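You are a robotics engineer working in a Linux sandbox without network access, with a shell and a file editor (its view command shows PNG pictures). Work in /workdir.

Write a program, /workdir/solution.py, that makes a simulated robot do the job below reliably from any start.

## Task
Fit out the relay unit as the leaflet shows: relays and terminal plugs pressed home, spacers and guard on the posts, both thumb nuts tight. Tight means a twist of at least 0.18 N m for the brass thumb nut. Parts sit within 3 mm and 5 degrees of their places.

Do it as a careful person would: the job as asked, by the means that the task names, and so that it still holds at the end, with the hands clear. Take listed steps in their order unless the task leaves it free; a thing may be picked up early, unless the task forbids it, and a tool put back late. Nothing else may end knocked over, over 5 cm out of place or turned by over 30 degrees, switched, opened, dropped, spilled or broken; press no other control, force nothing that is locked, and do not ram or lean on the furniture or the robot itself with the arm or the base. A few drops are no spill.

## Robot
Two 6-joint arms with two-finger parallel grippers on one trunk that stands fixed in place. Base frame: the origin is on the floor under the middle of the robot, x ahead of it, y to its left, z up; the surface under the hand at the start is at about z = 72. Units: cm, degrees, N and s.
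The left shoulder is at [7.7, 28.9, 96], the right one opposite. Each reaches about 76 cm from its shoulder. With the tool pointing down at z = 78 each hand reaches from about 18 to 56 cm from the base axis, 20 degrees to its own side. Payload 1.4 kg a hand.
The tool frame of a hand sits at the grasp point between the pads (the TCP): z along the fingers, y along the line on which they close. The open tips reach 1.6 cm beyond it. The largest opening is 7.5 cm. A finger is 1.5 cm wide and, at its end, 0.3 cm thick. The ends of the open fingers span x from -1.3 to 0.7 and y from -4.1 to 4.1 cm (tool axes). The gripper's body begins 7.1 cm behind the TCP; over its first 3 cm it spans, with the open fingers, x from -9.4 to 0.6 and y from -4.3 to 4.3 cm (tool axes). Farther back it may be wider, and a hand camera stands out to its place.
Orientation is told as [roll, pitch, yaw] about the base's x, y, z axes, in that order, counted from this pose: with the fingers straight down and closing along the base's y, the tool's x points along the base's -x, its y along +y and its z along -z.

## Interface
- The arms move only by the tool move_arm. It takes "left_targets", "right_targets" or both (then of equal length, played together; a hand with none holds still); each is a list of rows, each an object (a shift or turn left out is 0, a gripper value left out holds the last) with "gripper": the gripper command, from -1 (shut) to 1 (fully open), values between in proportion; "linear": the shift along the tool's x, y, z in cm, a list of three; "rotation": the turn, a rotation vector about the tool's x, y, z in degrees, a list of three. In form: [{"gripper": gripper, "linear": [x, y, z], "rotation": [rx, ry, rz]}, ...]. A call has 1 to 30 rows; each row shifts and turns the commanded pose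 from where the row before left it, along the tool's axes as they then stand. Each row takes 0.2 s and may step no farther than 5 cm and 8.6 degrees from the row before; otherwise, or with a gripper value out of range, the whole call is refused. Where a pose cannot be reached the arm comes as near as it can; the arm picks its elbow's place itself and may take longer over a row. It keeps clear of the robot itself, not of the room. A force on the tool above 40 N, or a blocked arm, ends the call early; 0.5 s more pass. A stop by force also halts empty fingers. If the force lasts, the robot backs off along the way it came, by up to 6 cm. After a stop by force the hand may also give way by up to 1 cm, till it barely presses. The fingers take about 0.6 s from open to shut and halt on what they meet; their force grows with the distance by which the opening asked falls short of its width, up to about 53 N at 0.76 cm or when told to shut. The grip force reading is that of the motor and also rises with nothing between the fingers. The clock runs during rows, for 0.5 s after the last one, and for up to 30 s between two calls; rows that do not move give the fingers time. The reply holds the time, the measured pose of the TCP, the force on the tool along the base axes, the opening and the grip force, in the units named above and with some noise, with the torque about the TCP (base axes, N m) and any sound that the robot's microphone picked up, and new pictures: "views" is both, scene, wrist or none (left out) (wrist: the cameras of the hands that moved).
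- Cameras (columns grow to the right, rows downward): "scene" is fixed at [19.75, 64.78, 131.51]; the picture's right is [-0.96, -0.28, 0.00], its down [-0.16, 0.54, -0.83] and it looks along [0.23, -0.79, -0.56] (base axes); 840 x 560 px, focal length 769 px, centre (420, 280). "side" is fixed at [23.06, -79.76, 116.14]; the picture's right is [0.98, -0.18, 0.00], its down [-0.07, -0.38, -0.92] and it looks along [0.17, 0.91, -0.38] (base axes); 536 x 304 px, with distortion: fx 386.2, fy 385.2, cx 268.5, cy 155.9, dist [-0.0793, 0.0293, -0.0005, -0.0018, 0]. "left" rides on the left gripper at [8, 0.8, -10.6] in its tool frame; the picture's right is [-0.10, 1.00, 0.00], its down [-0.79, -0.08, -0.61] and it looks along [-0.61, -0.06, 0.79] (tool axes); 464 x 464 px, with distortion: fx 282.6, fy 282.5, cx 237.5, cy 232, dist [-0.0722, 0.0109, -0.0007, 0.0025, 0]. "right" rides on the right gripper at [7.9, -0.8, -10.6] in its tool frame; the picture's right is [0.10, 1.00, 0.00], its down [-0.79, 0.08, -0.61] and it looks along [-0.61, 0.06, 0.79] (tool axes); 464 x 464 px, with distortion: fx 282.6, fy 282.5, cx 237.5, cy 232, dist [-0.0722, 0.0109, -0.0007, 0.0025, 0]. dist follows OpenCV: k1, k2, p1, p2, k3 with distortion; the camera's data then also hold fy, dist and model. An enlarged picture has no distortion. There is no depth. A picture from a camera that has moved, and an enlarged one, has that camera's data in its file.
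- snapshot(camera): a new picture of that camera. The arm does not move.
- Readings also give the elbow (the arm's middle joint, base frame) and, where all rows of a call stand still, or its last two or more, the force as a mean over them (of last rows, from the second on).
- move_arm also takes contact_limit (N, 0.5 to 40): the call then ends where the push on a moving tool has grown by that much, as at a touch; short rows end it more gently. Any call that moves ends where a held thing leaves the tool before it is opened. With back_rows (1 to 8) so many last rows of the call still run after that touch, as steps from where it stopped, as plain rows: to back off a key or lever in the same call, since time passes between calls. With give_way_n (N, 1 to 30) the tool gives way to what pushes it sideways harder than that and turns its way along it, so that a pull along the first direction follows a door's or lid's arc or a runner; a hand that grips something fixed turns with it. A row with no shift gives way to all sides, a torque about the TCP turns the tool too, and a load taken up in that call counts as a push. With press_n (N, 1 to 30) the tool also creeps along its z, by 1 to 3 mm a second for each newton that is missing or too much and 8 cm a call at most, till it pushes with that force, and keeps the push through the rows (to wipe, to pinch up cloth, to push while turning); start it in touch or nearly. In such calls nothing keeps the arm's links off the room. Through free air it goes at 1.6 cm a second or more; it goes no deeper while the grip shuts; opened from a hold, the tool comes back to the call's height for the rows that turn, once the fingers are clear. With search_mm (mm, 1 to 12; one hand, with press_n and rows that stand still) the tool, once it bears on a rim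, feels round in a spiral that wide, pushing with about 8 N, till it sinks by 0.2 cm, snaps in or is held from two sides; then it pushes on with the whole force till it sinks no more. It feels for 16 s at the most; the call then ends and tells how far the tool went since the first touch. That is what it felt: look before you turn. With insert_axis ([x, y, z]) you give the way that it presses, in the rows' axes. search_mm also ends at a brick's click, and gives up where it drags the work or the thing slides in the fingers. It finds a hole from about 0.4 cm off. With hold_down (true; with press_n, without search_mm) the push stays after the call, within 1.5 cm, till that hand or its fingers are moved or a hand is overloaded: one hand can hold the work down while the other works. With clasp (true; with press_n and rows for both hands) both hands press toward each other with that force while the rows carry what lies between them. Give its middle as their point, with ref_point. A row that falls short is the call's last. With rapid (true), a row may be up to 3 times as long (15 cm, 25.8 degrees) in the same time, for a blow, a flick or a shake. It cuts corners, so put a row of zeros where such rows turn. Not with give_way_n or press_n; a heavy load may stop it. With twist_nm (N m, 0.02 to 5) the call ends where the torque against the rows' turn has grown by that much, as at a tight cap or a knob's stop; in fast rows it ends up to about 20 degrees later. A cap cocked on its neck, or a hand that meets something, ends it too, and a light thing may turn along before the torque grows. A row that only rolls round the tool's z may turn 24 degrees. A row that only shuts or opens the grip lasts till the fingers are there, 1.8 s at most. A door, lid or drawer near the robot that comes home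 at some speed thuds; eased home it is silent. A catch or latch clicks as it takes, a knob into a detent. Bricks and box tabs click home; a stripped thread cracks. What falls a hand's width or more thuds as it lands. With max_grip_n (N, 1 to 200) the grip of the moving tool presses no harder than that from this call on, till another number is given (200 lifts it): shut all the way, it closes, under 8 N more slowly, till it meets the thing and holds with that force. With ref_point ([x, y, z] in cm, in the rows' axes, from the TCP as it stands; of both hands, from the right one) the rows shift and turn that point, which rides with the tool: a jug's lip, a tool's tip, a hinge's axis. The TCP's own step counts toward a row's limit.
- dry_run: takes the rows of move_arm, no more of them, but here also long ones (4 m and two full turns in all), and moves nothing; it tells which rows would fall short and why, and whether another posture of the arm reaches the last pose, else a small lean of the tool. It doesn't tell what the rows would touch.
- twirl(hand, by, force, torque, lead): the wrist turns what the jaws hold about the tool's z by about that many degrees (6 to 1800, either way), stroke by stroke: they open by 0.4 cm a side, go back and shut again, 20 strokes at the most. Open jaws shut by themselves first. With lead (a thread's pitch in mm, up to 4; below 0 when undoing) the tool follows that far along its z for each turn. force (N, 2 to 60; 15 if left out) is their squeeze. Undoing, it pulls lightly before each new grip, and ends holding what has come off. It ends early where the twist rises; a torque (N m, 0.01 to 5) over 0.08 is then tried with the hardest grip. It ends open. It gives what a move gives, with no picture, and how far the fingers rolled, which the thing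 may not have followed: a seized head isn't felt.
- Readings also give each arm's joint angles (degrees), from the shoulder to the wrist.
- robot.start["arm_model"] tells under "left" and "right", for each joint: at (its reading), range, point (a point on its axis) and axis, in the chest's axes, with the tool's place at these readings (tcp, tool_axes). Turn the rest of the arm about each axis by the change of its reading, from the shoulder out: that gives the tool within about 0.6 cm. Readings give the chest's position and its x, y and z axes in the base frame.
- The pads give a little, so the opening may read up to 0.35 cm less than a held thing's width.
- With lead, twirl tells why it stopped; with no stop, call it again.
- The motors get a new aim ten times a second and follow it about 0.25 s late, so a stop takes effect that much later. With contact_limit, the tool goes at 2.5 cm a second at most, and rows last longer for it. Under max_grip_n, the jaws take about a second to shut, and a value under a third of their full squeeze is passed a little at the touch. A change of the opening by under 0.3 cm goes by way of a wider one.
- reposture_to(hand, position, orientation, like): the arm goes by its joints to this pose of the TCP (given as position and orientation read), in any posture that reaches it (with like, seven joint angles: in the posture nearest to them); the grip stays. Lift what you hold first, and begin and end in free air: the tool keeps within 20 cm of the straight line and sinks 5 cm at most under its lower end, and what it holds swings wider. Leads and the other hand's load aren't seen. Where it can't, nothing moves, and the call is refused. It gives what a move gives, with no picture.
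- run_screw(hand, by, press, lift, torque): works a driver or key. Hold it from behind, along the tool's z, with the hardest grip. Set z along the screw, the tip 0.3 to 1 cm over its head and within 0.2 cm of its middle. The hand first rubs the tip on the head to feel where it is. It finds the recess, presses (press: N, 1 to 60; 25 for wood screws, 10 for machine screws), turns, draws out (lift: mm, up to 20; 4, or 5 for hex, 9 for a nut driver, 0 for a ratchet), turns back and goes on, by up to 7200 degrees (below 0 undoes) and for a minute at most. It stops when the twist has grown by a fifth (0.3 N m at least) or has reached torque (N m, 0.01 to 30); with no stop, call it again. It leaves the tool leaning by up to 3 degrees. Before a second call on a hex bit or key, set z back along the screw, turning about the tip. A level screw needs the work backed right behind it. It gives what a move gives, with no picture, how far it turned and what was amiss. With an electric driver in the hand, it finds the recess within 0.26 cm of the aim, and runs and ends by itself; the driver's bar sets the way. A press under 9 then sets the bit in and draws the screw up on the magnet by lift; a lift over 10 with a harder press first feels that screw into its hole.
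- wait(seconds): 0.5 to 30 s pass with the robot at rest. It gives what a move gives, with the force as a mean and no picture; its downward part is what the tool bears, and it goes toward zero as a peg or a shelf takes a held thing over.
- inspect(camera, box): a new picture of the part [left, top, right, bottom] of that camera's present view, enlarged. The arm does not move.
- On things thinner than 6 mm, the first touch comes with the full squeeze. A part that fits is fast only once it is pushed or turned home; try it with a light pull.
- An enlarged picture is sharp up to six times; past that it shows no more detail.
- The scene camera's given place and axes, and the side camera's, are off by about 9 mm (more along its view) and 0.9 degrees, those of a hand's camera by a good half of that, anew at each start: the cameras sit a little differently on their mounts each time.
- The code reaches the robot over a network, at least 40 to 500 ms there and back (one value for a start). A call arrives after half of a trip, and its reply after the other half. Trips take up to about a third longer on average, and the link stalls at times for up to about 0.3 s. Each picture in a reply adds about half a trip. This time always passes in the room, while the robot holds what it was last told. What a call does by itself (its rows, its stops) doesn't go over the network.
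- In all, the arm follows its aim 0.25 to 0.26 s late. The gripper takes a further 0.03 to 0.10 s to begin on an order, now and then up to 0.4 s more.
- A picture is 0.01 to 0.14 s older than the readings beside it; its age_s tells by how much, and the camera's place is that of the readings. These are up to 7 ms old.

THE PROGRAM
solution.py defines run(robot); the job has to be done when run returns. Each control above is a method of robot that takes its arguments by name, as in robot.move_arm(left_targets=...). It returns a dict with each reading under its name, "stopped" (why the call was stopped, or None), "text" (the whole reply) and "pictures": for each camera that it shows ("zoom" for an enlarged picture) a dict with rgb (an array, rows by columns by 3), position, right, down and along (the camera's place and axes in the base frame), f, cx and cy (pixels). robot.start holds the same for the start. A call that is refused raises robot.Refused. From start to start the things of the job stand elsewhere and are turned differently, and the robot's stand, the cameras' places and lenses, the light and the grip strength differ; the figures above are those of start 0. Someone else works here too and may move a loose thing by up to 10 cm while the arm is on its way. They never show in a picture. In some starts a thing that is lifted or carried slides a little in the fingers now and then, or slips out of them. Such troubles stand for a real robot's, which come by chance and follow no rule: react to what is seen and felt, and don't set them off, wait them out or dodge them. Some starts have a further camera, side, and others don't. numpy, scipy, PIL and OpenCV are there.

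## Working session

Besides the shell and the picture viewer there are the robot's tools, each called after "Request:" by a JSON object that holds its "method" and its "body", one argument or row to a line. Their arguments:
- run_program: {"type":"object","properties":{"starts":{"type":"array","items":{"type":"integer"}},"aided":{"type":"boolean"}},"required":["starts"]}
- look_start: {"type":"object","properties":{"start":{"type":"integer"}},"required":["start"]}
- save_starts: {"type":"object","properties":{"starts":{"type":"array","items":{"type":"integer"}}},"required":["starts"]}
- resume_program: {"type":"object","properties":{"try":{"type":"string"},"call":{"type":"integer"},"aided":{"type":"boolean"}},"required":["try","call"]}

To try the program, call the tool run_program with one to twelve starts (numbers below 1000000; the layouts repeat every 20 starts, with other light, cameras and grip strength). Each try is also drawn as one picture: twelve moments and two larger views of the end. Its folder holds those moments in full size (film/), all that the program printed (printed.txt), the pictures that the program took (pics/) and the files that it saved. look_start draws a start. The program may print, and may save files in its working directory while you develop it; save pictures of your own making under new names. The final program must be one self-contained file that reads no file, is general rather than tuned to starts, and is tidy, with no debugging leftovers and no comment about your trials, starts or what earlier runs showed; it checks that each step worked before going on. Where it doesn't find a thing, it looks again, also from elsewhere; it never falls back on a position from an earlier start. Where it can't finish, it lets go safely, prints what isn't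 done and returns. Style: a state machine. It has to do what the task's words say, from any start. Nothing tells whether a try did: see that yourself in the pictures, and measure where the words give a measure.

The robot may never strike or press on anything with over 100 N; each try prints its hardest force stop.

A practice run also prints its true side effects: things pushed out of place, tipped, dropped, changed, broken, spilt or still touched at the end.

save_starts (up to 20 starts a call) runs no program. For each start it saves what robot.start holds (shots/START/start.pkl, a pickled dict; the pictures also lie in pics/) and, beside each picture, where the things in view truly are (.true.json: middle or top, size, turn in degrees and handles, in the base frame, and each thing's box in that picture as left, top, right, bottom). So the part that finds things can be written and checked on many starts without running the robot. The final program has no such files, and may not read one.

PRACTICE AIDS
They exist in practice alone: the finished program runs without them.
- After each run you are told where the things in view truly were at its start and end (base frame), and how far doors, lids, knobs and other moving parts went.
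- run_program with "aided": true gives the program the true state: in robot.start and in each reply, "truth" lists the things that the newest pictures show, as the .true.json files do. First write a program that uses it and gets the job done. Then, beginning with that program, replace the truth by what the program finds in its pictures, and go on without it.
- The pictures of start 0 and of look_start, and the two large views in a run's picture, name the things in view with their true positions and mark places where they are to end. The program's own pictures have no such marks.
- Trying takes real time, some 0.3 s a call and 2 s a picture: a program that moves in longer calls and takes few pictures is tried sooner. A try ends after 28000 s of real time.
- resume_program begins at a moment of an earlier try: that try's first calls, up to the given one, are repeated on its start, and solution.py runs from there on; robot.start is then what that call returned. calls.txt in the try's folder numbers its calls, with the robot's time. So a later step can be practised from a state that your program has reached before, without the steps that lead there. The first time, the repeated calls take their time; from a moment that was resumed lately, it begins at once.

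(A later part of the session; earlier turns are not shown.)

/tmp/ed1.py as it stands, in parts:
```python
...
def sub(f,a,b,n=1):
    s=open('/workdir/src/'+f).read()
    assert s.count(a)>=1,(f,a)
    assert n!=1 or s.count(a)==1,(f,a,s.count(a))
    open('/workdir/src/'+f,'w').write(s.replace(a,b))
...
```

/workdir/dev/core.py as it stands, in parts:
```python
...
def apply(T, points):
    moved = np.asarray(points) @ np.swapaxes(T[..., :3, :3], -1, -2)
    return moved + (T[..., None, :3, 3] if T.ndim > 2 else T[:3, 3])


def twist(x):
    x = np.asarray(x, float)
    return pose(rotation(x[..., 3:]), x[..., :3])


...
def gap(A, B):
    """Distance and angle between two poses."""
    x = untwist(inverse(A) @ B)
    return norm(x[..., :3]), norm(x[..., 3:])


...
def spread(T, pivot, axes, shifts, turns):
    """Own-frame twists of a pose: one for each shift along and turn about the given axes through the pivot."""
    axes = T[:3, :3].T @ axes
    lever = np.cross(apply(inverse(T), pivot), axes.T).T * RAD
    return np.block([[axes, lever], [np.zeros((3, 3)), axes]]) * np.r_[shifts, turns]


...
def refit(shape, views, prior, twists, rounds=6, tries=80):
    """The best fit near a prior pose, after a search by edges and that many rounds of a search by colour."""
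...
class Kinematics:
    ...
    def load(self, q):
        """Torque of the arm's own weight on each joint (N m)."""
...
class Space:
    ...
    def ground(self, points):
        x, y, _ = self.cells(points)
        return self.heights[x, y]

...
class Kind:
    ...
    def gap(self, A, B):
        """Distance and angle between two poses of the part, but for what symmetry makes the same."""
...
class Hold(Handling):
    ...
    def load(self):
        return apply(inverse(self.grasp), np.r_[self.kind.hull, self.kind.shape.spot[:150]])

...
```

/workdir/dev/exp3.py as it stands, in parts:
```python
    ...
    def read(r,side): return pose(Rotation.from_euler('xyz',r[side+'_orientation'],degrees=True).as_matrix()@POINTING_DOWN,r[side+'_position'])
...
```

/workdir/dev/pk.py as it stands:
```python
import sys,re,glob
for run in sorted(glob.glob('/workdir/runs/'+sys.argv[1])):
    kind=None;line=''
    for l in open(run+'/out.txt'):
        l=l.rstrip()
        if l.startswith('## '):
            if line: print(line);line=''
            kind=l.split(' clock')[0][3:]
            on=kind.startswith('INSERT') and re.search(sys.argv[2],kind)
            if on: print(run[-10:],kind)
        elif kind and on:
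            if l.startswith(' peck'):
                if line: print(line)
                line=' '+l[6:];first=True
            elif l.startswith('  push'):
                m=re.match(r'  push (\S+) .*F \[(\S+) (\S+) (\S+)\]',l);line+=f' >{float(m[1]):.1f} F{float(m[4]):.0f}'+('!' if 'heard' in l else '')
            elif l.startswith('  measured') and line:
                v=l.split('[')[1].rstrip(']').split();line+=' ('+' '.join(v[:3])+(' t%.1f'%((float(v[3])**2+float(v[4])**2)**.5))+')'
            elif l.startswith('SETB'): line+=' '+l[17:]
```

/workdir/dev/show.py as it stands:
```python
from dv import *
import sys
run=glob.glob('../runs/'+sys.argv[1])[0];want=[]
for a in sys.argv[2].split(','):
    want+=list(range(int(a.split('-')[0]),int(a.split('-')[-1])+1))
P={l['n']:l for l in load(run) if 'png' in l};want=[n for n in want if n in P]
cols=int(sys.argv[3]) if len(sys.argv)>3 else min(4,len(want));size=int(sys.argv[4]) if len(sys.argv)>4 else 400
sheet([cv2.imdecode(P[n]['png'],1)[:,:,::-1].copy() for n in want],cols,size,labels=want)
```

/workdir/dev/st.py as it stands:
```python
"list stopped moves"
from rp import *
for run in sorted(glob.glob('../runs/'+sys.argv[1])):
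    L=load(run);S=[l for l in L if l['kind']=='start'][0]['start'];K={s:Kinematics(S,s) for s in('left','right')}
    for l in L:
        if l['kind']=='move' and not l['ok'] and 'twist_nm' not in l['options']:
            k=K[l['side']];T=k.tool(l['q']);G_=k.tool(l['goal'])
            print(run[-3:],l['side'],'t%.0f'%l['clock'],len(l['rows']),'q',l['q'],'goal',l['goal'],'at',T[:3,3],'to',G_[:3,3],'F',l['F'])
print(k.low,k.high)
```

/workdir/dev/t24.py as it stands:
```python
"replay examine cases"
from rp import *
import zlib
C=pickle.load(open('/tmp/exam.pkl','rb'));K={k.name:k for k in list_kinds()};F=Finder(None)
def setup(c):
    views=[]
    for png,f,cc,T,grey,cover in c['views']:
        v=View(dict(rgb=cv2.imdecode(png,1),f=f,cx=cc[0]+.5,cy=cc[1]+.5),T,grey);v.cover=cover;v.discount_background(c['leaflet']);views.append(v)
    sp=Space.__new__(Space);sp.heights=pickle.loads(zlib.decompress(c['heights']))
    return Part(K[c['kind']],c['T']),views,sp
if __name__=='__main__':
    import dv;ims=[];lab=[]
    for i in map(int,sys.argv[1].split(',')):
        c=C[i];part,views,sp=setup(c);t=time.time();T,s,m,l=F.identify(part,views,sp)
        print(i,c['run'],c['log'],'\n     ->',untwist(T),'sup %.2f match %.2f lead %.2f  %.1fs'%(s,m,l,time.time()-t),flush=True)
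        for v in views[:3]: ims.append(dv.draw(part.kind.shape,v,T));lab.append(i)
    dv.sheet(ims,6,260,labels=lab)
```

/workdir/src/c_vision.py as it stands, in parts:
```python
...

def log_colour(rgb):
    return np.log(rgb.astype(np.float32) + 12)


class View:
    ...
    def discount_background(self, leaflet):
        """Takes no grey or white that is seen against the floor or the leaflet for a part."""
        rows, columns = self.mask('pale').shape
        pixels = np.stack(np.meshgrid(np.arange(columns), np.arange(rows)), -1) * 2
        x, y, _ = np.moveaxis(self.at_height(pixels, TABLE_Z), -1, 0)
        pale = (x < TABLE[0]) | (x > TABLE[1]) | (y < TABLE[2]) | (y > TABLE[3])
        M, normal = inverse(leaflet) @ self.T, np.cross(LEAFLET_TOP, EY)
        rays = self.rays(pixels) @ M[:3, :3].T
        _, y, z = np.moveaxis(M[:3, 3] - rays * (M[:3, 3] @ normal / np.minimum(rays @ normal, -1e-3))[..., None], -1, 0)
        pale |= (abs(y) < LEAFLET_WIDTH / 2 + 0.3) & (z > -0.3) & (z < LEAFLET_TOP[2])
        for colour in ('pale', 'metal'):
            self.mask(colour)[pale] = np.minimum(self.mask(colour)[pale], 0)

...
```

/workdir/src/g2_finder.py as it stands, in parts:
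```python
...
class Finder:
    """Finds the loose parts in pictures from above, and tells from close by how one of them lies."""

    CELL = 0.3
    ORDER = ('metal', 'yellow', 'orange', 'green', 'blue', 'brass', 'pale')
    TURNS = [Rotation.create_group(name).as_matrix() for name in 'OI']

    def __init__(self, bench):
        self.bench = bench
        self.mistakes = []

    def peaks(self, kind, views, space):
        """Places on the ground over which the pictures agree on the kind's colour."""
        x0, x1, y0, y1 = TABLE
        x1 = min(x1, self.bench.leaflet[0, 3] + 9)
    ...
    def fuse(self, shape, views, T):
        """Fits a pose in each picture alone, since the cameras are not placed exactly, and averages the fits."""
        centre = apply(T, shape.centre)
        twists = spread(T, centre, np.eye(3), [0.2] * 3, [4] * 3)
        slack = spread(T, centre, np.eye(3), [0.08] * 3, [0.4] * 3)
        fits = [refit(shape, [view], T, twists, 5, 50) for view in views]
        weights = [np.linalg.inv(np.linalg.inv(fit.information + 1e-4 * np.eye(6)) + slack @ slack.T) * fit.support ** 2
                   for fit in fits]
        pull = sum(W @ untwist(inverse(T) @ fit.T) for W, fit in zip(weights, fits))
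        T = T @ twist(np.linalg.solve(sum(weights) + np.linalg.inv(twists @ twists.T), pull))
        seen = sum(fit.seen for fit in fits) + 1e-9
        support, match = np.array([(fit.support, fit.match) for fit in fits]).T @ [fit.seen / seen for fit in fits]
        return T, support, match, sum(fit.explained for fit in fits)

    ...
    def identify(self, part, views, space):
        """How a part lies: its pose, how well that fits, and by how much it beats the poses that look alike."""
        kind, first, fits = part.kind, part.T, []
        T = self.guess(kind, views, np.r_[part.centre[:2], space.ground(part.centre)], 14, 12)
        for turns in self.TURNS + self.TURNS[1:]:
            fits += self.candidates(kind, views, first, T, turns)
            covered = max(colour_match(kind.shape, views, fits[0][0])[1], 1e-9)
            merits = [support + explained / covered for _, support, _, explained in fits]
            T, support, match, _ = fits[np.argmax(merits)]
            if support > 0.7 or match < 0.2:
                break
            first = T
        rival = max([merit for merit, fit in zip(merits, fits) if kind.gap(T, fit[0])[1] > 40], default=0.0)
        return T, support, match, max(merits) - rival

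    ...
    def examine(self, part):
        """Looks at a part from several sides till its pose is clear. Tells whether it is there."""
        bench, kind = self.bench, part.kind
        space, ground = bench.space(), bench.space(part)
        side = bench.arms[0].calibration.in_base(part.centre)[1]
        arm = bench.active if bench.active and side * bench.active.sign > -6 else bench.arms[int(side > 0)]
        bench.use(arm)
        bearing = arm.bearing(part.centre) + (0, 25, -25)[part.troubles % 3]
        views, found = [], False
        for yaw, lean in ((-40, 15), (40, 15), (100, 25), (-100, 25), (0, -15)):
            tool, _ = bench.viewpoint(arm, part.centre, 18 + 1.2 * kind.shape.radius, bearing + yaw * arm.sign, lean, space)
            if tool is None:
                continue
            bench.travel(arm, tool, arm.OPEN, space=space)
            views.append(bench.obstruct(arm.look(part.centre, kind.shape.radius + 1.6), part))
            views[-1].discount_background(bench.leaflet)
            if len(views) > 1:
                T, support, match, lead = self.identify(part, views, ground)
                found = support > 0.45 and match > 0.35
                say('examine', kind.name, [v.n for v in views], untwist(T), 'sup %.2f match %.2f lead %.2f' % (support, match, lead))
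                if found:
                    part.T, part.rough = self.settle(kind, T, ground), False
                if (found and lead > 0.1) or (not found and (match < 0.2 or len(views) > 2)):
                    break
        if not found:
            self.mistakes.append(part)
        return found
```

View /workdir/view/a.png

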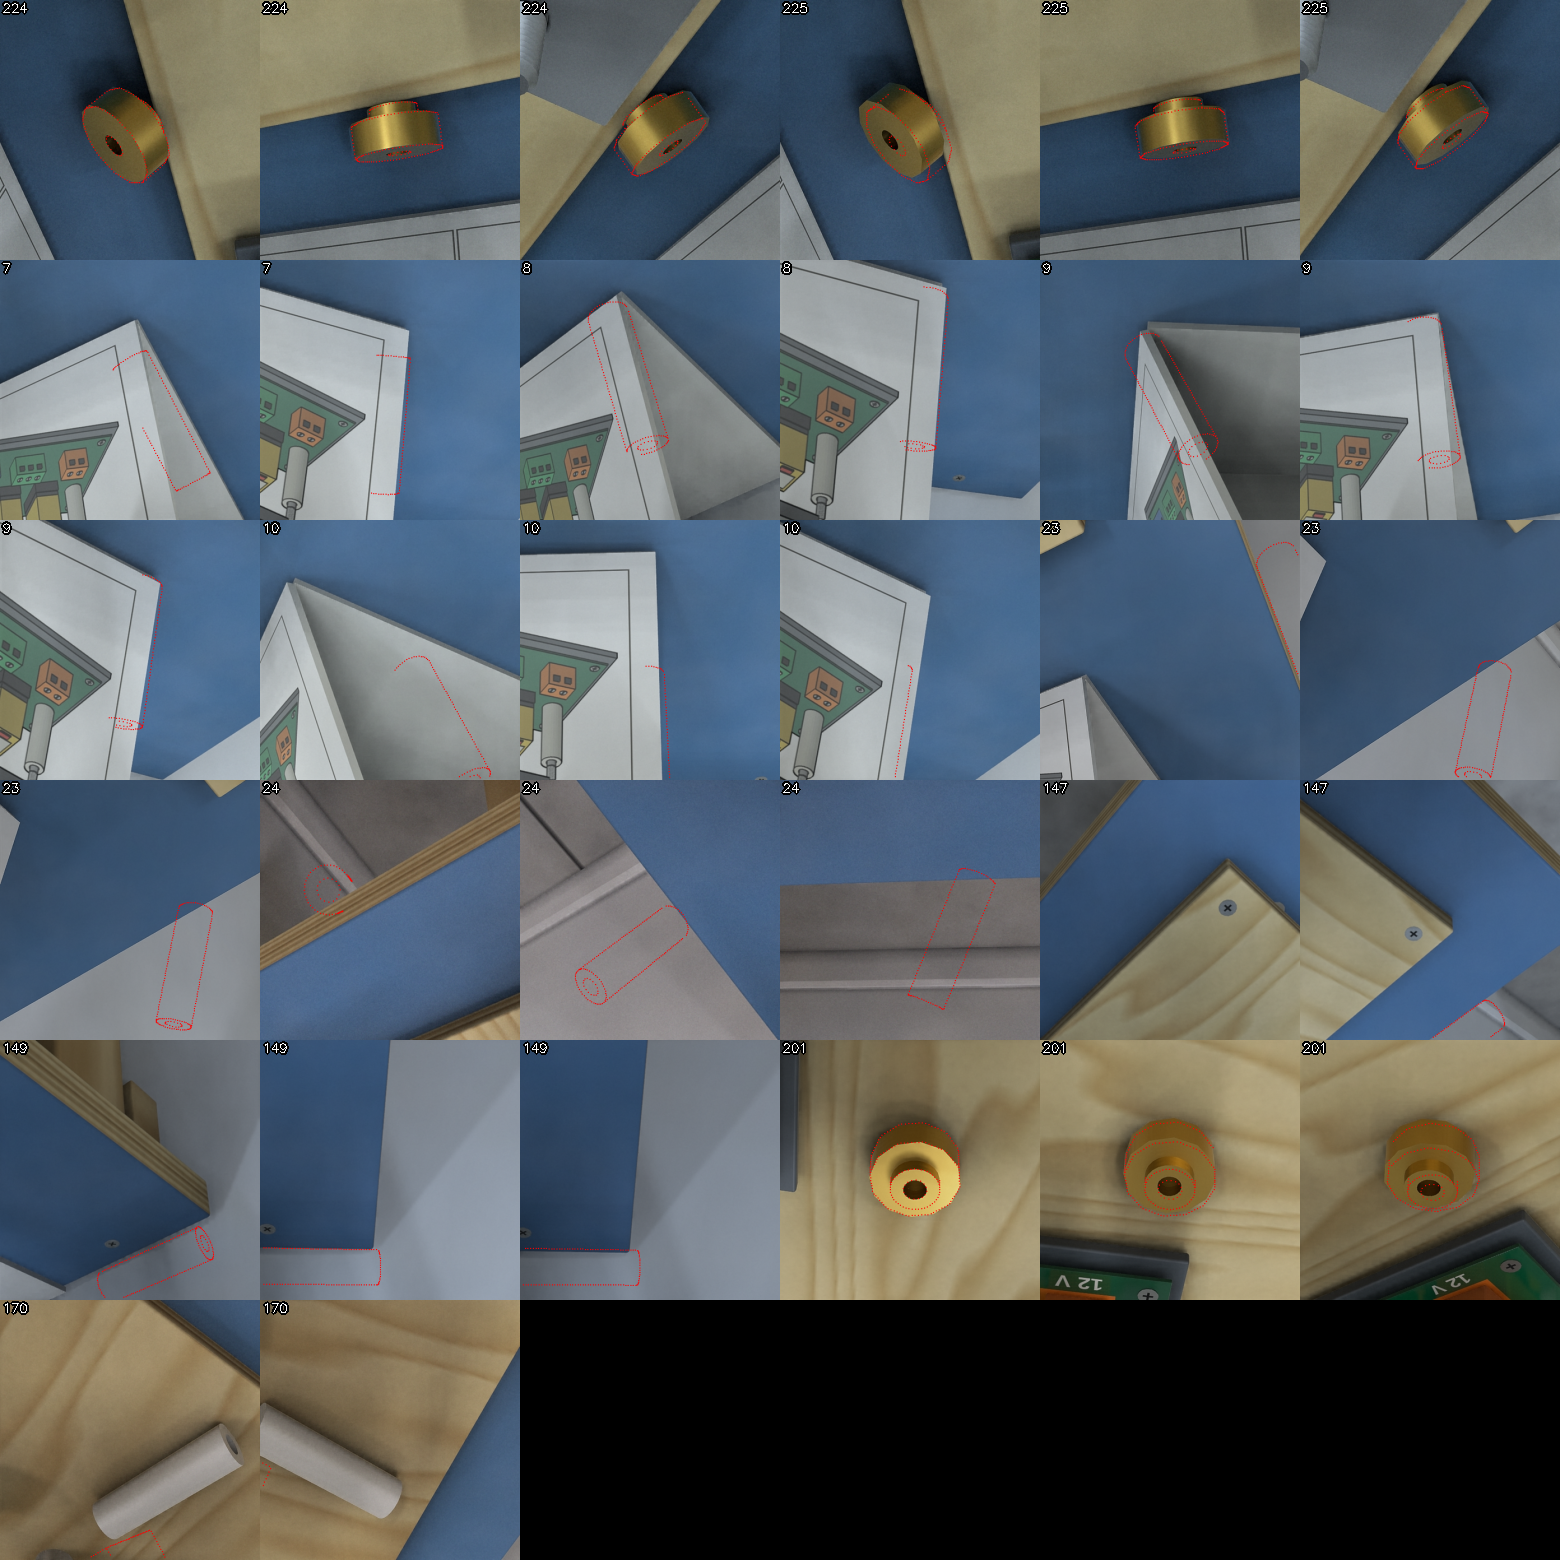

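```bash
cd /workdir/dev; cat > t25.py <<'EOF'
from t24 import *
part_=int(sys.argv[1]);out=[]
for i,c in list(enumerate(C))[part_::2]:
    part,views,sp=setup(c);t=time.time();T,s,m,l=F.identify(part,views,sp);sh=part.kind.shape
    fits=[refit(sh,[v],T,spread(T,apply(T,sh.centre),np.eye(3),[.15]*3,[2]*3),0) for v in views]
    T0=twist([float(x) for x in re.findall(r'\[([^\]]*)\]',c['log'])[1].split()])
    low=(apply(T,part.kind.hull)[:,2]-sp.ground(apply(T,part.kind.hull))).min()
    out.append((i,c['run'],c['kind'],s,m,l,part.kind.gap(T,T0),[(round(f.support,2),int(f.seen)) for f in fits],low,time.time()-t))
pickle.dump(out,open(f'/tmp/ex{part_}.pkl','wb'))
EOF
(python3 t25.py 0 & python3 t25.py 1; wait); python3 - <<'P'
import pickle,numpy as np
O=sorted(pickle.load(open('/tmp/ex0.pkl','rb'))+pickle.load(open('/tmp/ex1.pkl','rb')))
for i,r,k,s,m,l,g,f,low,t in O:
    if s<0.78 or g[0]>0.15 or g[1]>4 or sorted(x[1] for x in f)[-2]<100 or abs(low)>0.45: print(i,r,k,'sup %.2f m %.2f lead %.2f gap %.2f %.0f low %.2f t %.1f'%(s,m,l,*g,low,t),[(float(a),b) for a,b in f])
P
```

```text
7 123 spacer sup 0.58 m 0.94 lead 1.48 gap 0.29 3 low 0.65 t 1.8 [(0.42, 124), (0.66, 75)]
8 123 spacer sup 0.46 m 0.94 lead 0.24 gap 0.00 0 low -0.03 t 2.0 [(0.31, 173), (0.57, 101)]
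9 123 spacer sup 0.48 m 0.76 lead 0.27 gap 0.01 0 low 0.03 t 2.4 [(0.4, 165), (0.52, 120), (0.62, 92)]
10 123 spacer sup 0.42 m 0.93 lead 0.24 gap 1.94 4 low 2.26 t 2.5 [(0.0, 85), (0.86, 44), (0.86, 46)]
12 123 guard sup 0.79 m 0.94 lead 0.31 gap 0.01 0 low 0.95 t 1.4 [(0.75, 324), (0.82, 302)]
22 124 spacer sup 0.99 m 0.92 lead 1.95 gap 0.01 0 low -0.51 t 0.6 [(1.0, 172), (0.98, 172)]
23 124 spacer sup 0.16 m 0.59 lead 0.01 gap 0.83 58 low -1.44 t 2.1 [(0.66, 70), (0.04, 134), (0.01, 175)]
24 124 spacer sup 0.26 m 0.29 lead 0.11 gap 0.31 9 low -1.86 t 2.4 [(0.73, 144), (0.03, 172), (0.03, 136)]
25 124 guard sup 0.94 m 0.93 lead 0.44 gap 0.00 0 low 0.81 t 1.2 [(0.94, 166), (0.94, 306)]
28 124 nut sup 0.94 m 0.81 lead 0.31 gap 0.01 0 low -0.65 t 2.7 [(0.92, 145), (0.96, 139)]
34 126 orange plug sup 0.94 m 0.89 lead 0.15 gap 0.01 0 low -0.52 t 1.9 [(0.92, 194), (0.97, 162)]
38 126 spacer sup 0.92 m 0.82 lead 1.78 gap 0.01 0 low -0.50 t 0.3 [(0.93, 172), (0.91, 170)]
39 126 guard sup 0.85 m 0.92 lead 0.37 gap 0.00 0 low 1.01 t 1.5 [(0.83, 310), (0.88, 304)]
45 128 orange plug sup 0.70 m 0.44 lead 1.11 gap 0.01 0 low -0.31 t 1.7 [(0.97, 155), (0.94, 202), (0.9, 236), (0.01, 194)]
46 128 orange plug sup 0.00 m 0.00 lead 0.00 gap 0.01 0 low 0.37 t 0.6 [(0.0, 0), (0.0, 0)]
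70 134 spacer sup 0.77 m 0.79 lead 1.59 gap 0.01 0 low -0.31 t 0.6 [(0.74, 172), (0.79, 172)]
71 134 spacer sup 0.73 m 0.83 lead 1.59 gap 0.01 0 low -0.24 t 0.4 [(0.62, 172), (0.84, 172)]
72 134 spacer sup 0.70 m 0.82 lead 1.54 gap 0.11 0 low -0.37 t 2.0 [(0.68, 172), (0.72, 172)]
90 138 relay sup 0.77 m 0.72 lead 0.11 gap 0.00 0 low -0.15 t 1.4 [(0.76, 253), (0.8, 263)]
97 138 guard sup 0.96 m 0.92 lead 0.43 gap 0.01 0 low 0.93 t 1.2 [(0.98, 134), (0.95, 306)]
98 138 nut sup 0.98 m 0.59 lead 0.78 gap 0.01 0 low -0.18 t 1.6 [(0.98, 58), (0.97, 109)]
104 140 orange plug sup 0.95 m 0.84 lead 0.24 gap 0.01 0 low -1.22 t 0.8 [(0.91, 236), (0.99, 194)]
109 140 spacer sup 0.85 m 0.89 lead 1.78 gap 0.01 0 low -0.51 t 0.8 [(0.88, 172), (0.82, 172)]
110 140 guard sup 0.82 m 0.93 lead 0.31 gap 0.01 0 low 0.97 t 1.3 [(0.77, 323), (0.87, 306)]
122 149 guard sup 0.96 m 0.94 lead 0.44 gap 0.01 0 low 0.85 t 1.2 [(0.97, 205), (0.95, 306)]
130 150 green plug sup 0.75 m 0.62 lead 0.64 gap 0.02 180 low -0.21 t 1.9 [(0.76, 236), (0.78, 188), (0.72, 299)]
133 150 spacer sup 0.72 m 0.88 lead 1.62 gap 0.01 0 low -0.34 t 0.6 [(0.81, 172), (0.62, 172)]
134 150 guard sup 0.96 m 0.94 lead 0.42 gap 0.00 0 low 0.86 t 1.0 [(0.98, 202), (0.95, 299)]
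135 150 nut sup 0.71 m 0.90 lead 0.24 gap 0.01 0 low -0.20 t 3.6 [(0.71, 145), (0.71, 145)]
136 150 nut sup 0.88 m 0.74 lead 0.25 gap 0.00 0 low -0.62 t 2.4 [(0.9, 139), (0.86, 145)]
137 150 nut sup 0.00 m -0.41 lead 0.00 gap 0.01 0 low -0.33 t 0.6 [(0.0, 111), (0.0, 111)]
138 150 nut sup 0.71 m 0.89 lead 0.25 gap 0.01 0 low -0.22 t 3.6 [(0.65, 139), (0.76, 139)]
146 152 spacer sup 0.98 m 0.92 lead 1.93 gap 0.00 0 low -0.54 t 0.4 [(1.0, 172), (0.95, 172)]
147 152 spacer sup 0.66 m 0.75 lead 0.86 gap 0.06 1 low 0.62 t 0.8 [(0.0, 0), (0.66, 52)]
148 152 spacer sup 0.04 m 0.16 lead -0.08 gap 0.00 0 low -0.58 t 0.4 [(0.25, 142), (0.03, 136), (0.08, 173)]
149 152 spacer sup 0.35 m 0.93 lead 1.18 gap 0.36 14 low 0.70 t 3.4 [(0.3, 167), (0.39, 110), (0.38, 110)]
161 161 spacer sup 1.00 m 0.93 lead 1.96 gap 0.00 0 low -0.48 t 0.8 [(1.0, 173), (0.99, 173)]
163 161 nut sup 0.87 m 0.78 lead 0.27 gap 0.01 0 low -0.63 t 3.6 [(0.86, 139), (0.89, 139)]
170 162 green plug sup 0.32 m -0.86 lead 0.21 gap 0.00 0 low -0.02 t 0.5 [(0.4, 53), (0.32, 9)]
185 165 spacer sup 0.98 m 0.90 lead 1.92 gap 0.01 0 low -0.48 t 0.7 [(0.97, 170), (0.99, 172)]
186 165 guard sup 0.94 m 0.93 lead 0.54 gap 0.00 0 low 0.90 t 1.3 [(0.95, 134), (0.93, 306)]
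193 167 green plug sup 0.76 m 0.64 lead 0.17 gap 0.00 0 low -0.05 t 1.7 [(0.76, 251), (0.75, 265)]
201 167 nut sup 0.78 m 0.91 lead 0.03 gap 0.01 0 low -0.05 t 6.0 [(0.83, 190), (0.74, 188), (0.74, 194), (0.79, 194), (0.78, 179)]
202 167 nut sup 0.74 m 0.90 lead 0.23 gap 0.00 0 low -0.15 t 2.5 [(0.7, 139), (0.78, 145)]
206 168 orange plug sup 0.94 m 0.83 lead 0.07 gap 0.32 1 low -0.09 t 1.4 [(0.35, 155), (0.96, 202), (0.92, 236)]
211 168 guard sup 0.90 m 0.93 lead 0.34 gap 0.01 0 low 1.00 t 1.3 [(0.87, 324), (0.93, 303)]
222 171 guard sup 0.96 m 0.93 lead 0.44 gap 0.00 0 low 0.93 t 1.0 [(0.98, 134), (0.95, 304)]
224 171 nut sup 0.91 m 0.50 lead 0.35 gap 0.28 45 low -0.25 t 11.6 [(0.95, 160), (0.95, 176), (0.97, 171)]
225 171 nut sup 0.93 m 0.51 lead 0.47 gap 0.23 46 low -0.20 t 6.9 [(0.95, 160), (0.94, 176), (0.97, 174)]
233 173 spacer sup 0.97 m 0.94 lead 1.95 gap 0.00 0 low -0.46 t 0.5 [(0.97, 170), (0.98, 172)]
235 173 guard sup 0.91 m 0.93 lead 0.41 gap 0.00 0 low -0.47 t 1.0 [(0.95, 158), (0.88, 325)]
246 174 spacer sup 0.78 m 0.84 lead 1.65 gap 0.00 0 low -0.37 t 0.9 [(0.73, 172), (0.82, 172)]
247 174 guard sup 0.94 m 0.93 lead 0.42 gap 0.00 0 low 0.98 t 1.3 [(0.94, 324), (0.93, 292)]
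249 174 nut sup 0.96 m 0.76 lead 0.27 gap 0.00 0 low -0.59 t 3.1 [(0.97, 145), (0.95, 145)]
269 176 guard sup 0.87 m 0.93 lead 0.35 gap 0.00 0 low 0.92 t 1.2 [(0.83, 324), (0.91, 289)]
278 177 spacer sup 0.76 m 0.80 lead 1.60 gap 0.01 0 low -0.30 t 0.5 [(0.81, 172), (0.7, 172)]
280 177 guard sup 0.91 m 0.93 lead 0.51 gap 0.00 0 low 0.96 t 1.7 [(0.96, 325), (0.86, 325)]
282 177 nut sup 0.72 m 0.77 lead 0.22 gap 0.01 0 low -0.15 t 3.0 [(0.95, 139), (1.0, 86)]
283 177 nut sup 0.96 m 0.84 lead 0.29 gap 0.01 0 low -0.56 t 3.2 [(0.97, 145), (0.94, 145)]
292 179 guard sup 0.94 m 0.92 lead 0.47 gap 0.00 0 low 0.93 t 0.9 [(1.0, 134), (0.91, 306)]
```

```bash
cd /workdir; cat > /tmp/e25.py <<'EOF'
exec(open('/tmp/ed1.py').read())
sub('g2_finder.py',"    TURNS = [Rotation.create_group(name).as_matrix() for name in 'OI']\n","    TURNS = [Rotation.create_group(name).as_matrix() for name in 'OOII']\n")
sub('g2_finder.py',"        for turns in self.TURNS + self.TURNS[1:]:\n","        for turns in self.TURNS:\n")
sub('g2_finder.py',"            if support > 0.7 or match < 0.2:\n","            if match < 0.2 or (support > 0.7 and turns is not self.TURNS[0]):\n")
sub('g2_finder.py',"""        seen = sum(fit.seen for fit in fits) + 1e-9
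        support, match = np.array([(fit.support, fit.match) for fit in fits]).T @ [fit.seen / seen for fit in fits]
        return T, support, match, sum(fit.explained for fit in fits)""","""        seen = np.array([fit.seen for fit in fits]) + 1e-9
        support, match = np.array([(fit.support, fit.match) for fit in fits]).T @ seen / seen.sum()
        return T, support * min(seen.sum() / 120, 1), match, sum(fit.explained for fit in fits)""")
sub('g2_finder.py',"found = support > 0.45 and match > 0.35","found = support > (0.6 if kind.colour in COLOURLESS else 0.45) and match > 0.35")
sub('c_vision.py',"for colour in ('pale', 'metal'):","for colour in COLOURLESS:")
sub('c_vision.py',"""}


def log_colour""","""}
COLOURLESS = ('pale', 'metal')


def log_colour""")
EOF
python3 /tmp/e25.py; python3 dev/build.py; cd dev; (python3 t25.py 0 & python3 t25.py 1; wait) > /tmp/t25.log 2>&1 &
cd /workdir/runs; awk '/^## EXAMINE nut/{on=1} on' 024_start167/out.txt | grep -vE "check|stroke|gripped|seated|unit |option|checkpoint" | cut -c1-250 | head -90; echo; grep -B12 -A12 SETBACK 024_start175/out.txt | cut -c1-220
```

```text
## EXAMINE nut clock 915
examine nut [188, 189] [8.70 -2.10 -2.01 0.21 0.18 -57.15] sup 0.97 match 0.81 lead 0.32
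## PICK nut clock 923
  plan right width 2.6 total 6.5 tool [0.50 -20.00 2.82] at [8.70 -2.10 -1.31]
  pick fit [0.06 -0.06 -0.09 -0.39 0.54 -0.07] sup 0.00 match 0.00 pic 190
  at grasp [-0.06 -0.05 0.03 0.04 -0.05 -0.11]
  closed 2.48 2.6
## ROUTE nut clock 937
  in hand [0.04 -0.01 -0.05 0.41 0.77 -0.23] sup 0.00 match 0.00 kept 0.00 | wide [0.05 -0.01 -0.15 0.63 18.23 -0.90] sup 0.00 match 0.00 pic 191
SETBACK Setback('the nut is not seen as it should sit in the fingers')
## RECOVER nut clock 940
## CHOOSE nut clock 962
## EXAMINE nut clock 962
examine nut [192, 193] [-5.73 -27.85 -2.04 0.38 -0.06 -142.92] sup 0.89 match 0.73 lead 0.26
## PICK nut clock 971
  plan right width 2.6 total 1.2 tool [-2.00 -9.87 -22.86] at [-5.74 -27.85 -1.31]
  pick fit [0.06 0.07 -0.03 0.22 0.15 -0.18] sup 0.92 match 0.75 pic 194
  at grasp [-0.07 0.03 -0.01 -0.13 -0.14 -0.14]
  closed 2.46 2.6
## ROUTE nut clock 986
  in hand [-0.11 0.01 0.03 0.14 0.07 0.13] sup 0.89 match 0.89 kept 0.39 | wide [-0.11 0.01 0.03 0.13 0.04 0.14] sup 0.89 match 0.89 pic 195
  route True [1.80 -6.80 5.25 0.00 0.00 0.00] tool [2.82 -10.04 30.06]
## INSERT nut clock 989
  in hand [0.01 0.01 -0.02 0.13 0.04 0.18] sup 0.99 match 0.89 kept 0.90 | wide [0.01 0.01 -0.02 0.13 0.04 0.18] sup 0.99 match 0.89 pic 197
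  measured [-0.01 -0.06 3.69 -0.44 0.21 -0.18]
  in hand [-0.00 0.01 0.00 0.08 -0.01 0.14] sup 0.99 match 0.89 kept 0.90 | wide [-0.00 0.01 0.00 0.08 -0.01 0.14] sup 0.99 match 0.89 pic 199
  measured [-0.05 0.06 2.46 0.02 0.14 0.09]
 peck [0.00 0.00]
  in hand [-0.00 0.01 0.00 0.09 -0.02 0.21] sup 0.99 match 0.88 kept 0.87 | wide [-0.00 0.01 0.00 0.09 -0.02 0.21] sup 0.99 match 0.88 pic 201
  measured [-0.03 0.03 1.69 0.08 0.04 0.13]
  push 0.55 [-0.02 -0.08 0.60 0.00 -0.02 0.01] F [-1.30 0.70 0.00] M [0.06 0.04 0.01] w 2.46 
  in hand [0.01 0.01 -0.02 0.05 0.08 0.44] sup 0.99 match 0.87 kept 0.97 | wide [0.01 0.01 -0.02 0.05 0.09 0.43] sup 0.99 match 0.87 pic 203
  measured [-0.03 -0.04 0.63 0.03 0.09 -0.09]
  push 0.32 [-0.02 -0.05 0.62 0.03 0.09 -0.09] F [1.50 0.40 0.90] M [-0.01 0.04 -0.02] w 2.46 
  in hand [0.00 0.01 -0.00 0.06 0.02 0.49] sup 0.99 match 0.87 kept 0.97 | wide [0.00 0.01 -0.00 0.06 0.02 0.49] sup 0.99 match 0.87 pic 205
  measured [-0.03 -0.03 0.63 0.05 0.10 -0.12]
## CHECK nut clock 1010
## CHOOSE nut clock 1017
## SCREW nut clock 1017
  tighten [0.16 0.30 0.24 0.28 0.33 0.38 0.38] angle -264 (array([-0.04, -0.13, -0.10]), np.float64(98.49423381748271)) F [-1.10 -1.80 0.30] M [0.01 0.15 0.38] w 2.32 
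## CHOOSE nut clock 1371
## EXAMINE nut clock 1371
examine nut [266, 267] [-14.28 2.01 -1.16 0.31 0.24 -62.92] sup 0.89 match 0.53 lead 0.32
## PICK nut clock 1379
  plan left width 2.6 total 1.4 tool [-10.72 -5.83 -122.55] at [-14.28 2.00 -0.41]
  pick fit [0.19 -0.06 -0.04 -0.67 -0.19 -0.12] sup 0.93 match 0.91 pic 268
  at grasp [0.02 -0.05 -0.04 -0.02 -0.06 -0.01]
  closed 2.35 2.6
## ROUTE nut clock 1402
  in hand [-0.06 -0.02 0.03 0.14 0.03 -0.72] sup 0.97 match 0.90 kept 0.53 | wide [-0.06 -0.02 0.04 0.14 0.00 -0.73] sup 0.97 match 0.90 pic 269
  route True [1.80 6.80 5.25 0.00 0.00 0.00] tool [-3.82 -9.75 -45.59]
## INSERT nut clock 1405
SETBACK Setback('the left arm was held up on its way')
## RECOVER nut clock 1409
## SURVEY nut clock 1413
leads nut 
spots nut 0.74 [-8.50 7.40 -0.50]
## CHOOSE nut clock 1450
## EXAMINE nut clock 1450
examine nut [280, 281] [-8.56 7.34 0.20 -58.45 170.11 0.63] sup 0.79 match 0.91 lead 0.03
examine nut [280, 281, 282] [-8.58 7.33 0.18 -64.03 168.12 0.32] sup 0.77 match 0.91 lead 0.03
examine nut [280, 281, 282, 283] [-8.52 7.32 0.18 67.76 -166.62 -0.52] sup 0.78 match 0.91 lead 0.04
examine nut [280, 281, 282, 283, 284] [-8.50 7.34 0.20 73.34 -164.33 -0.47] sup 0.78 match 0.91 lead 0.04
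## PICK nut clock 1479
  plan left width 2.6 total 26.5 tool [0.00 0.00 -101.90] at [-8.51 7.34 -0.41]
  pick fit [0.10 -0.29 0.11 0.14 0.40 0.39] sup 0.73 match 0.90 pic 285
  at grasp [0.14 -0.10 0.00 0.10 0.14 0.08]
  closed 2.48 2.6
## ROUTE nut clock 1507
  in hand [0.10 -0.03 -0.00 -0.14 0.23 -0.26] sup 0.78 match 0.91 kept 0.10 | wide [0.10 -0.03 -0.01 -0.15 0.25 -0.26] sup 0.78 match 0.91 pic 286
  route False [-13.17 5.14 0.24 90.00 -155.88 -0.00] tool [-0.11 0.11 -90.26]
## PUT_DOWN nut clock 1510
## EXAMINE nut clock 1524
examine nut [287, 288] [-13.24 5.16 0.06 78.46 -161.54 0.62] sup 0.58 match 0.91 lead 0.03
examine nut [287, 288, 289] [-13.30 5.15 0.06 77.39 -162.37 -0.16] sup 0.63 match 0.91 lead 0.04
examine nut [287, 288, 289, 290] [-13.28 5.06 0.13 169.88 58.76 -1.11] sup 0.68 match 0.86 lead 0.04
examine nut [287, 288, 289, 290, 291] [-13.28 5.06 0.14 178.84 16.45 -1.03] sup 0.66 match 0.87 lead 0.04
## PICK nut clock 1551
  plan right width 2.6 total 26.5 tool [0.00 0.00 130.51] at [-13.28 5.06 -0.41]
  pick fit [0.11 -0.21 0.02 0.64 -0.09 5.14] sup 0.78 match 0.92 pic 292
  at grasp [-0.06 -0.01 -0.00 0.08 -0.03 -0.21]
  closed 2.46 2.6
## ROUTE nut clock 1578
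  in hand [0.02 0.01 -0.04 -0.19 0.19 -0.42] sup 0.89 match 0.92 kept 0.57 | wide [0.02 0.01 -0.05 -0.19 0.21 -0.43] sup 0.89 match 0.92 pic 293
  route False [-13.17 5.14 0.24 90.00 -155.88 -0.00] tool [-0.19 -0.03 -0.42]
## PUT_DOWN nut clock 1581
## EXAMINE nut clock 1598
examine nut [294, 295] [-13.28 5.02 0.18 -109.06 142.61 0.57] sup 0.81 match 0.78 lead 0.01
examine nut [294, 295, 296] [-13.28 5.04 0.19 -105.49 145.45 0.40] sup 0.75 match 0.82 lead 0.02
examine nut [294, 295, 296, 297] [-13.22 5.05 0.19 -123.00 131.11 0.66] sup 0.77 match 0.85 lead 0.03

  push 5.50 [-0.04 0.04 0.54 -0.19 0.10 0.04] F [-0.20 -0.80 11.20] M [-0.11 0.07 0.02] w 1.47 
  unit [-0.11 0.10 0.21] [-0.21 0.23 0.13] sup 0.85 match 0.71 seen 493 pic 86
  in hand [-0.01 0.01 -0.03 0.64 1.19 -0.03] sup 0.80 match 0.73 kept 0.88 | wide [0.00 -0.01 -0.00 -0.06 -0.01 -0.21] sup 0.79 match 0.72 pic 87
  measured [0.23 0.09 0.66 0.24 -0.17 -0.40]
  push 8.00 [0.03 -0.04 0.52 -0.19 0.09 -0.26] F [-0.50 -1.00 12.20] M [-0.10 0.11 -0.02] w 1.47 
  push 11.00 [0.04 -0.08 0.45 -0.29 0.10 -0.26] F [-1.20 0.80 14.90] M [-0.09 0.09 0.01] w 1.47 
  push 14.00 [0.04 -0.10 0.39 -0.29 0.10 -0.26] F [-0.20 0.60 16.90] M [-0.07 0.06 -0.01] w 1.47 
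  push 17.00 [-0.03 -0.07 0.30 -0.38 0.20 -0.12] F [-0.20 1.00 20.10] M [-0.03 0.14 -0.02] w 1.47 
  push 20.00 [-0.27 -0.13 0.14 -0.65 0.58 0.02] F [2.40 1.90 20.70] M [0.02 0.06 -0.01] w 1.47 
  push 23.00 [-0.22 -0.30 0.09 -0.74 0.59 -0.18] F [1.80 2.30 24.40] M [-0.02 0.11 -0.01] w 1.47 
  push 26.00 [-0.40 -0.42 -0.10 -1.01 0.97 -0.14] F [-1.40 -0.20 26.20] M [0.03 -0.02 -0.03] w 1.47 
  unit [0.08 -0.16 -0.02] [-0.03 0.09 -0.17] sup 0.39 match 0.15 seen 560 pic 88
SETBACK Setback('the unit is not seen where it stood')
## RECOVER orange plug clock 391
checkpoint 250 RECOVER
## SURVEY orange plug clock 400
checkpoint 253 SURVEY
  find unit (array([0.10, 0.13, -0.01, 0.07, 0.02, 0.23]), np.float64(0.8383459012627203))
leads orange plug 0.69 [-1.40 5.00 0.90]
spots guard 0.91 [-11.30 -13.90 0.60]
spots green plug 0.43 [-5.00 15.00 -0.30]
spots blue plug 0.24 [-12.10 14.80 -0.40]
spots nut 0.54 [-0.80 -26.00 -1.30] 0.45 [-4.20 -16.80 -0.20]
spots nut 0.45 [-4.20 -16.80 -0.20]
spots spacer 0.59 [-18.00 11.40 0.60] 0.57 [-6.40 -12.70 1.50] 0.07 [18.40 24.70 -1.80] -0.25 [-17.50 20.00 1.10] 0.02 [-21.10 24.20 -1.40] 0.06 [-21.40 18.00 0.30]
```

```bash
cd /workdir/runs; awk '/^## EXAMINE nut clock 1598/{on=1} on' 024_start167/out.txt | grep -vE "check|stroke|gripped|seated|unit |option|checkpoint|in hand" | cut -c1-200 | head -70; cd ../dev; python3 pk.py '024_start175' orange | cut -c1-250; python3 pk.py '024_*' 'plug|relay' | grep -oE ">-0.[01] F[-0-9]+ \([^)]*\) >3.0 F[-0-9]+ >5.5 F[-0-9]+ \([^)]*\).*" | awk '{e=($0~/!/)?"ok":"NO"; if(e=="NO" || $5-$13<0.13) print e,$3,$4,$5,"->",$11,$12,$13,$15,$17}'; python3 show.py 024_start167 189,190,191 3 400
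```

```text
## EXAMINE nut clock 1598
examine nut [294, 295] [-13.28 5.02 0.18 -109.06 142.61 0.57] sup 0.81 match 0.78 lead 0.01
examine nut [294, 295, 296] [-13.28 5.04 0.19 -105.49 145.45 0.40] sup 0.75 match 0.82 lead 0.02
examine nut [294, 295, 296, 297] [-13.22 5.05 0.19 -123.00 131.11 0.66] sup 0.77 match 0.85 lead 0.03
examine nut [294, 295, 296, 297, 298] [-13.23 5.07 0.23 -162.64 76.28 0.46] sup 0.78 match 0.86 lead 0.03
## PICK nut clock 1630
  plan right width 2.6 total 22.6 tool [-33.80 15.86 126.16] at [-13.23 5.08 -0.41]
  pick fit [0.07 -0.04 -0.08 -0.01 0.09 -0.20] sup 0.77 match 0.91 pic 299
  at grasp [0.02 0.02 -0.06 0.08 0.03 -0.39]
  closed 2.32 2.6
## ROUTE nut clock 1651
  route False [-13.50 4.58 0.24 -46.72 80.93 46.72] tool [31.89 -53.23 53.85]
## PUT_DOWN nut clock 1656
## EXAMINE nut clock 1675
examine nut [301, 302] [-13.35 4.91 0.06 -46.00 81.10 46.81] sup 0.90 match 0.87 lead 0.81
## PICK nut clock 1682
  plan left width 2.6 total 12.0 tool [-51.95 -29.74 -111.41] at [-13.02 5.48 0.24]
  pick fit [0.16 -0.28 -0.23 -0.21 0.86 -2.04] sup 0.75 match 0.81 pic 303
  at grasp [-0.10 0.03 -0.07 -0.04 -0.05 -0.00]
  closed 2.35 2.6
## ROUTE nut clock 1707
  route True [1.80 6.80 5.25 0.00 0.00 0.00] tool [45.10 18.64 -128.40]
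## INSERT nut clock 1710
  measured [-0.35 0.22 3.83 0.22 0.51 0.35]
  measured [-0.06 -0.04 2.10 -0.15 -0.39 -14.87]
 peck [0.00 0.00]
SETBACK Setback('the hand was stopped with the nut')
## RECOVER nut clock 1721
## CHOOSE nut clock 1738
## EXAMINE nut clock 1738
examine nut [309, 310] [-13.05 5.01 -1.21 -0.16 -0.33 -89.63] sup 0.74 match 0.90 lead 0.23
## PICK nut clock 1745
  plan left width 2.6 total 1.5 tool [-5.20 -9.08 -59.47] at [-13.05 5.01 -0.41]
  pick fit [-0.03 0.12 -0.10 -0.49 -0.27 -0.16] sup 0.78 match 0.90 pic 311
  at grasp [-0.01 -0.06 -0.11 0.18 0.08 0.07]
  closed 2.51 2.6
## ROUTE nut clock 1759
  route True [1.80 6.80 5.25 0.00 0.00 0.00] tool [-2.93 -9.19 -29.99]
## INSERT nut clock 1762
  measured [-0.17 -0.12 3.92 -0.08 0.02 0.07]
  measured [0.02 -0.06 2.46 -0.08 0.18 0.08]
 peck [0.00 0.00]
  measured [-0.21 0.16 1.47 -0.01 0.17 -0.31]
  push 0.55 [0.02 -0.11 0.81 -0.24 -0.05 -0.02] F [-0.40 0.20 0.60] M [0.03 0.01 -0.01] w 2.51 
  measured [0.08 -0.06 0.84 -0.33 -0.01 0.02]
  push 0.32 [0.05 -0.05 0.58 -0.25 -0.05 0.03] F [0.10 0.80 1.20] M [-0.07 0.04 0.01] w 2.48 
  measured [0.03 -0.01 0.59 -0.20 0.18 0.26]
## CHECK nut clock 1782
## CHOOSE nut clock 1789
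## SCREW nut clock 1789
  tighten [0.29 0.35 0.37 0.38] angle 6 (array([-0.16, -0.17, -0.12]), np.float64(9.145865186017124)) F [-1.30 0.50 -1.40] M [0.09 -0.05 0.38] w 2.37 
## CHOOSE nut clock 2138
## FINISH nut clock 2138
cpu 165 wall 2056
4_start175 INSERT orange plug
 [0.00 0.00] (-0.01 -0.16 1.06 t0.2) >-0.0 F5 (0.19 0.05 0.68 t0.3) >3.0 F8 >5.5 F11 (0.23 0.09 0.66 t0.3) >8.0 F12 >11.0 F15 >14.0 F17 >17.0 F20 >20.0 F21 >23.0 F24 >26.0 F26 the unit is not seen where it stood')
4_start175 INSERT orange plug
 [0.00 0.00] (0.05 -0.03 1.28 t0.5) >-0.0 F4 (-0.03 -0.01 0.48 t0.9) >3.0 F5 >5.5 F5 (-0.01 0.00 0.43 t1.5) >8.0 F11 >11.0 F11 >14.0 F16 >17.0 F17!
NO (-0.07 -0.07 0.76 -> (-0.06 -0.07 0.77  
ok (0.01 0.08 0.67 -> (0.01 0.08 0.55 >8.0 >11.0
NO (-0.07 -0.10 0.76 -> (-0.06 -0.10 0.76  
ok (0.00 0.10 0.59 -> (0.00 0.10 0.49 >8.0 >11.0
NO (0.18 0.08 0.71 -> (0.22 0.13 0.69  
ok (-0.03 0.14 0.45 -> (-0.00 0.13 0.39 >8.0 >11.0
NO (0.07 -0.15 0.72 -> (0.09 -0.16 0.72  
ok (-0.05 -0.00 0.64 -> (-0.06 -0.00 0.52 >8.0 >11.0
ok (0.01 -0.11 0.65 -> (0.01 -0.12 0.56 >8.0 >11.0
NO (0.19 0.05 0.68 -> (0.23 0.09 0.66 >8.0 >11.0
ok (-0.03 -0.01 0.48 -> (-0.01 0.00 0.43 >8.0 >11.0
ok (0.02 0.07 0.53 -> (0.01 0.06 0.43 >8.0 >11.0
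NO (0.13 -0.06 0.76 -> (0.13 -0.05 0.76  
NO (0.16 0.03 0.74 -> (0.18 0.00 0.75  
NO (-0.05 -0.23 0.73 -> (-0.03 -0.24 0.68  
NO (0.09 -0.27 0.72 -> (0.11 -0.29 0.72  
NO (0.15 0.01 0.74 -> (0.16 -0.00 0.73  
ok (-0.04 -0.00 0.60 -> (-0.06 -0.01 0.49 >8.0 >11.0
```

View /workdir/view/a.png

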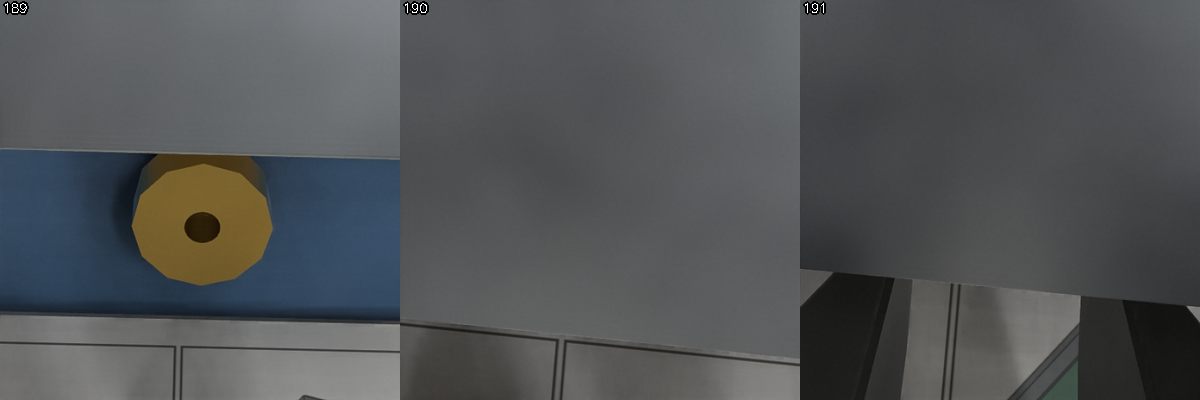

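```bash
cd /workdir/dev; cat /tmp/t25.log; ls -l /tmp/ex0.pkl /tmp/ex1.pkl; pgrep -fa t25; python3 st.py '024_*' | cut -c1-260; grep -n "OOII" ../src/g2_finder.py; python3 - <<'P'
import pickle,numpy as np
O=sorted(pickle.load(open('/tmp/ex0.pkl','rb'))+pickle.load(open('/tmp/ex1.pkl','rb')))
for i,r,k,s,m,l,g,f,low,t in O:
    if s<0.7 or g[0]>0.15 or g[1]>4: print(i,r,k,'sup %.2f m %.2f lead %.2f gap %.2f %.0f low %.2f t %.1f'%(s,m,l,*g,low,t),[(float(a),b) for a,b in f])
P
```

```text
-rw-r--r-- 1 agent agent 28969 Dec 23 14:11 /tmp/ex0.pkl
-rw-r--r-- 1 agent agent 29094 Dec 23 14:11 /tmp/ex1.pkl
167 left t1409 14 q [-43.53 40.60 56.79 -22.18 -6.74 30.92] goal [-35.38 35.68 39.77 -13.08 -3.08 7.64] at [38.86 -0.80 81.70] to [45.01 1.94 85.17] F [1.8, -0.3, 1.0]
167 left t1721 5 q [-51.33 13.50 17.43 10.70 34.70 64.98] goal [-51.09 3.16 -3.85 23.88 33.85 61.39] at [44.88 1.84 82.71] to [44.51 2.17 82.90] F [2.2, -2.4, -1.2]
[-173.00 -28.00 0.00 -164.23 -88.00 -118.00] [148.00 178.00 161.23 11.77 88.00 118.00]
10:    TURNS = [Rotation.create_group(name).as_matrix() for name in 'OOII']
7 123 spacer sup 0.60 m 0.94 lead 1.49 gap 0.12 4 low 0.49 t 1.8 [(0.42, 122), (0.69, 72)]
8 123 spacer sup 0.46 m 0.94 lead 0.24 gap 0.00 0 low -0.03 t 2.3 [(0.31, 173), (0.57, 101)]
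9 123 spacer sup 0.48 m 0.76 lead 0.27 gap 0.01 0 low 0.03 t 3.0 [(0.4, 165), (0.52, 120), (0.62, 92)]
10 123 spacer sup 0.45 m 0.92 lead 0.40 gap 1.02 3 low 1.58 t 2.3 [(0.05, 115), (0.76, 63), (0.8, 58)]
23 124 spacer sup 0.13 m 0.51 lead 0.18 gap 0.75 2 low -1.10 t 2.5 [(0.43, 122), (0.03, 172), (0.03, 172)]
24 124 spacer sup 0.19 m 0.31 lead 0.04 gap 0.16 6 low -1.96 t 2.4 [(0.71, 144), (0.04, 173), (0.06, 116)]
46 128 orange plug sup 0.00 m 0.00 lead 0.00 gap 0.01 0 low 0.37 t 0.6 [(0.0, 0), (0.0, 0)]
137 150 nut sup 0.00 m -0.41 lead 0.00 gap 0.01 0 low -0.33 t 0.6 [(0.0, 111), (0.0, 111)]
147 152 spacer sup 0.33 m 0.75 lead 0.09 gap 0.56 43 low 1.28 t 1.2 [(0.0, 0), (0.39, 101)]
148 152 spacer sup 0.04 m 0.16 lead -0.08 gap 0.00 0 low -0.58 t 0.4 [(0.25, 142), (0.03, 136), (0.08, 173)]
149 152 spacer sup 0.37 m 0.93 lead 0.16 gap 0.47 25 low 0.67 t 4.1 [(0.33, 162), (0.4, 108), (0.39, 108)]
170 162 green plug sup 0.00 m -0.43 lead 0.00 gap 0.31 87 low -0.03 t 0.9 [(0.36, 50), (0.0, 0)]
175 162 guard sup 0.93 m 0.93 lead 0.39 gap 0.19 0 low -0.23 t 2.4 [(0.97, 134), (0.91, 299)]
206 168 orange plug sup 0.94 m 0.83 lead 0.08 gap 0.32 1 low -0.08 t 2.6 [(0.37, 155), (0.95, 202), (0.92, 236)]
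224 171 nut sup 0.95 m 0.49 lead 0.38 gap 0.24 45 low -0.16 t 16.4 [(0.95, 160), (0.95, 176), (0.97, 174)]
225 171 nut sup 0.93 m 0.51 lead 0.47 gap 0.23 46 low -0.20 t 13.0 [(0.95, 160), (0.94, 176), (0.97, 174)]
282 177 nut sup 0.98 m 0.85 lead 0.32 gap 0.14 11 low -0.50 t 6.1 [(0.96, 139), (1.0, 95)]
```

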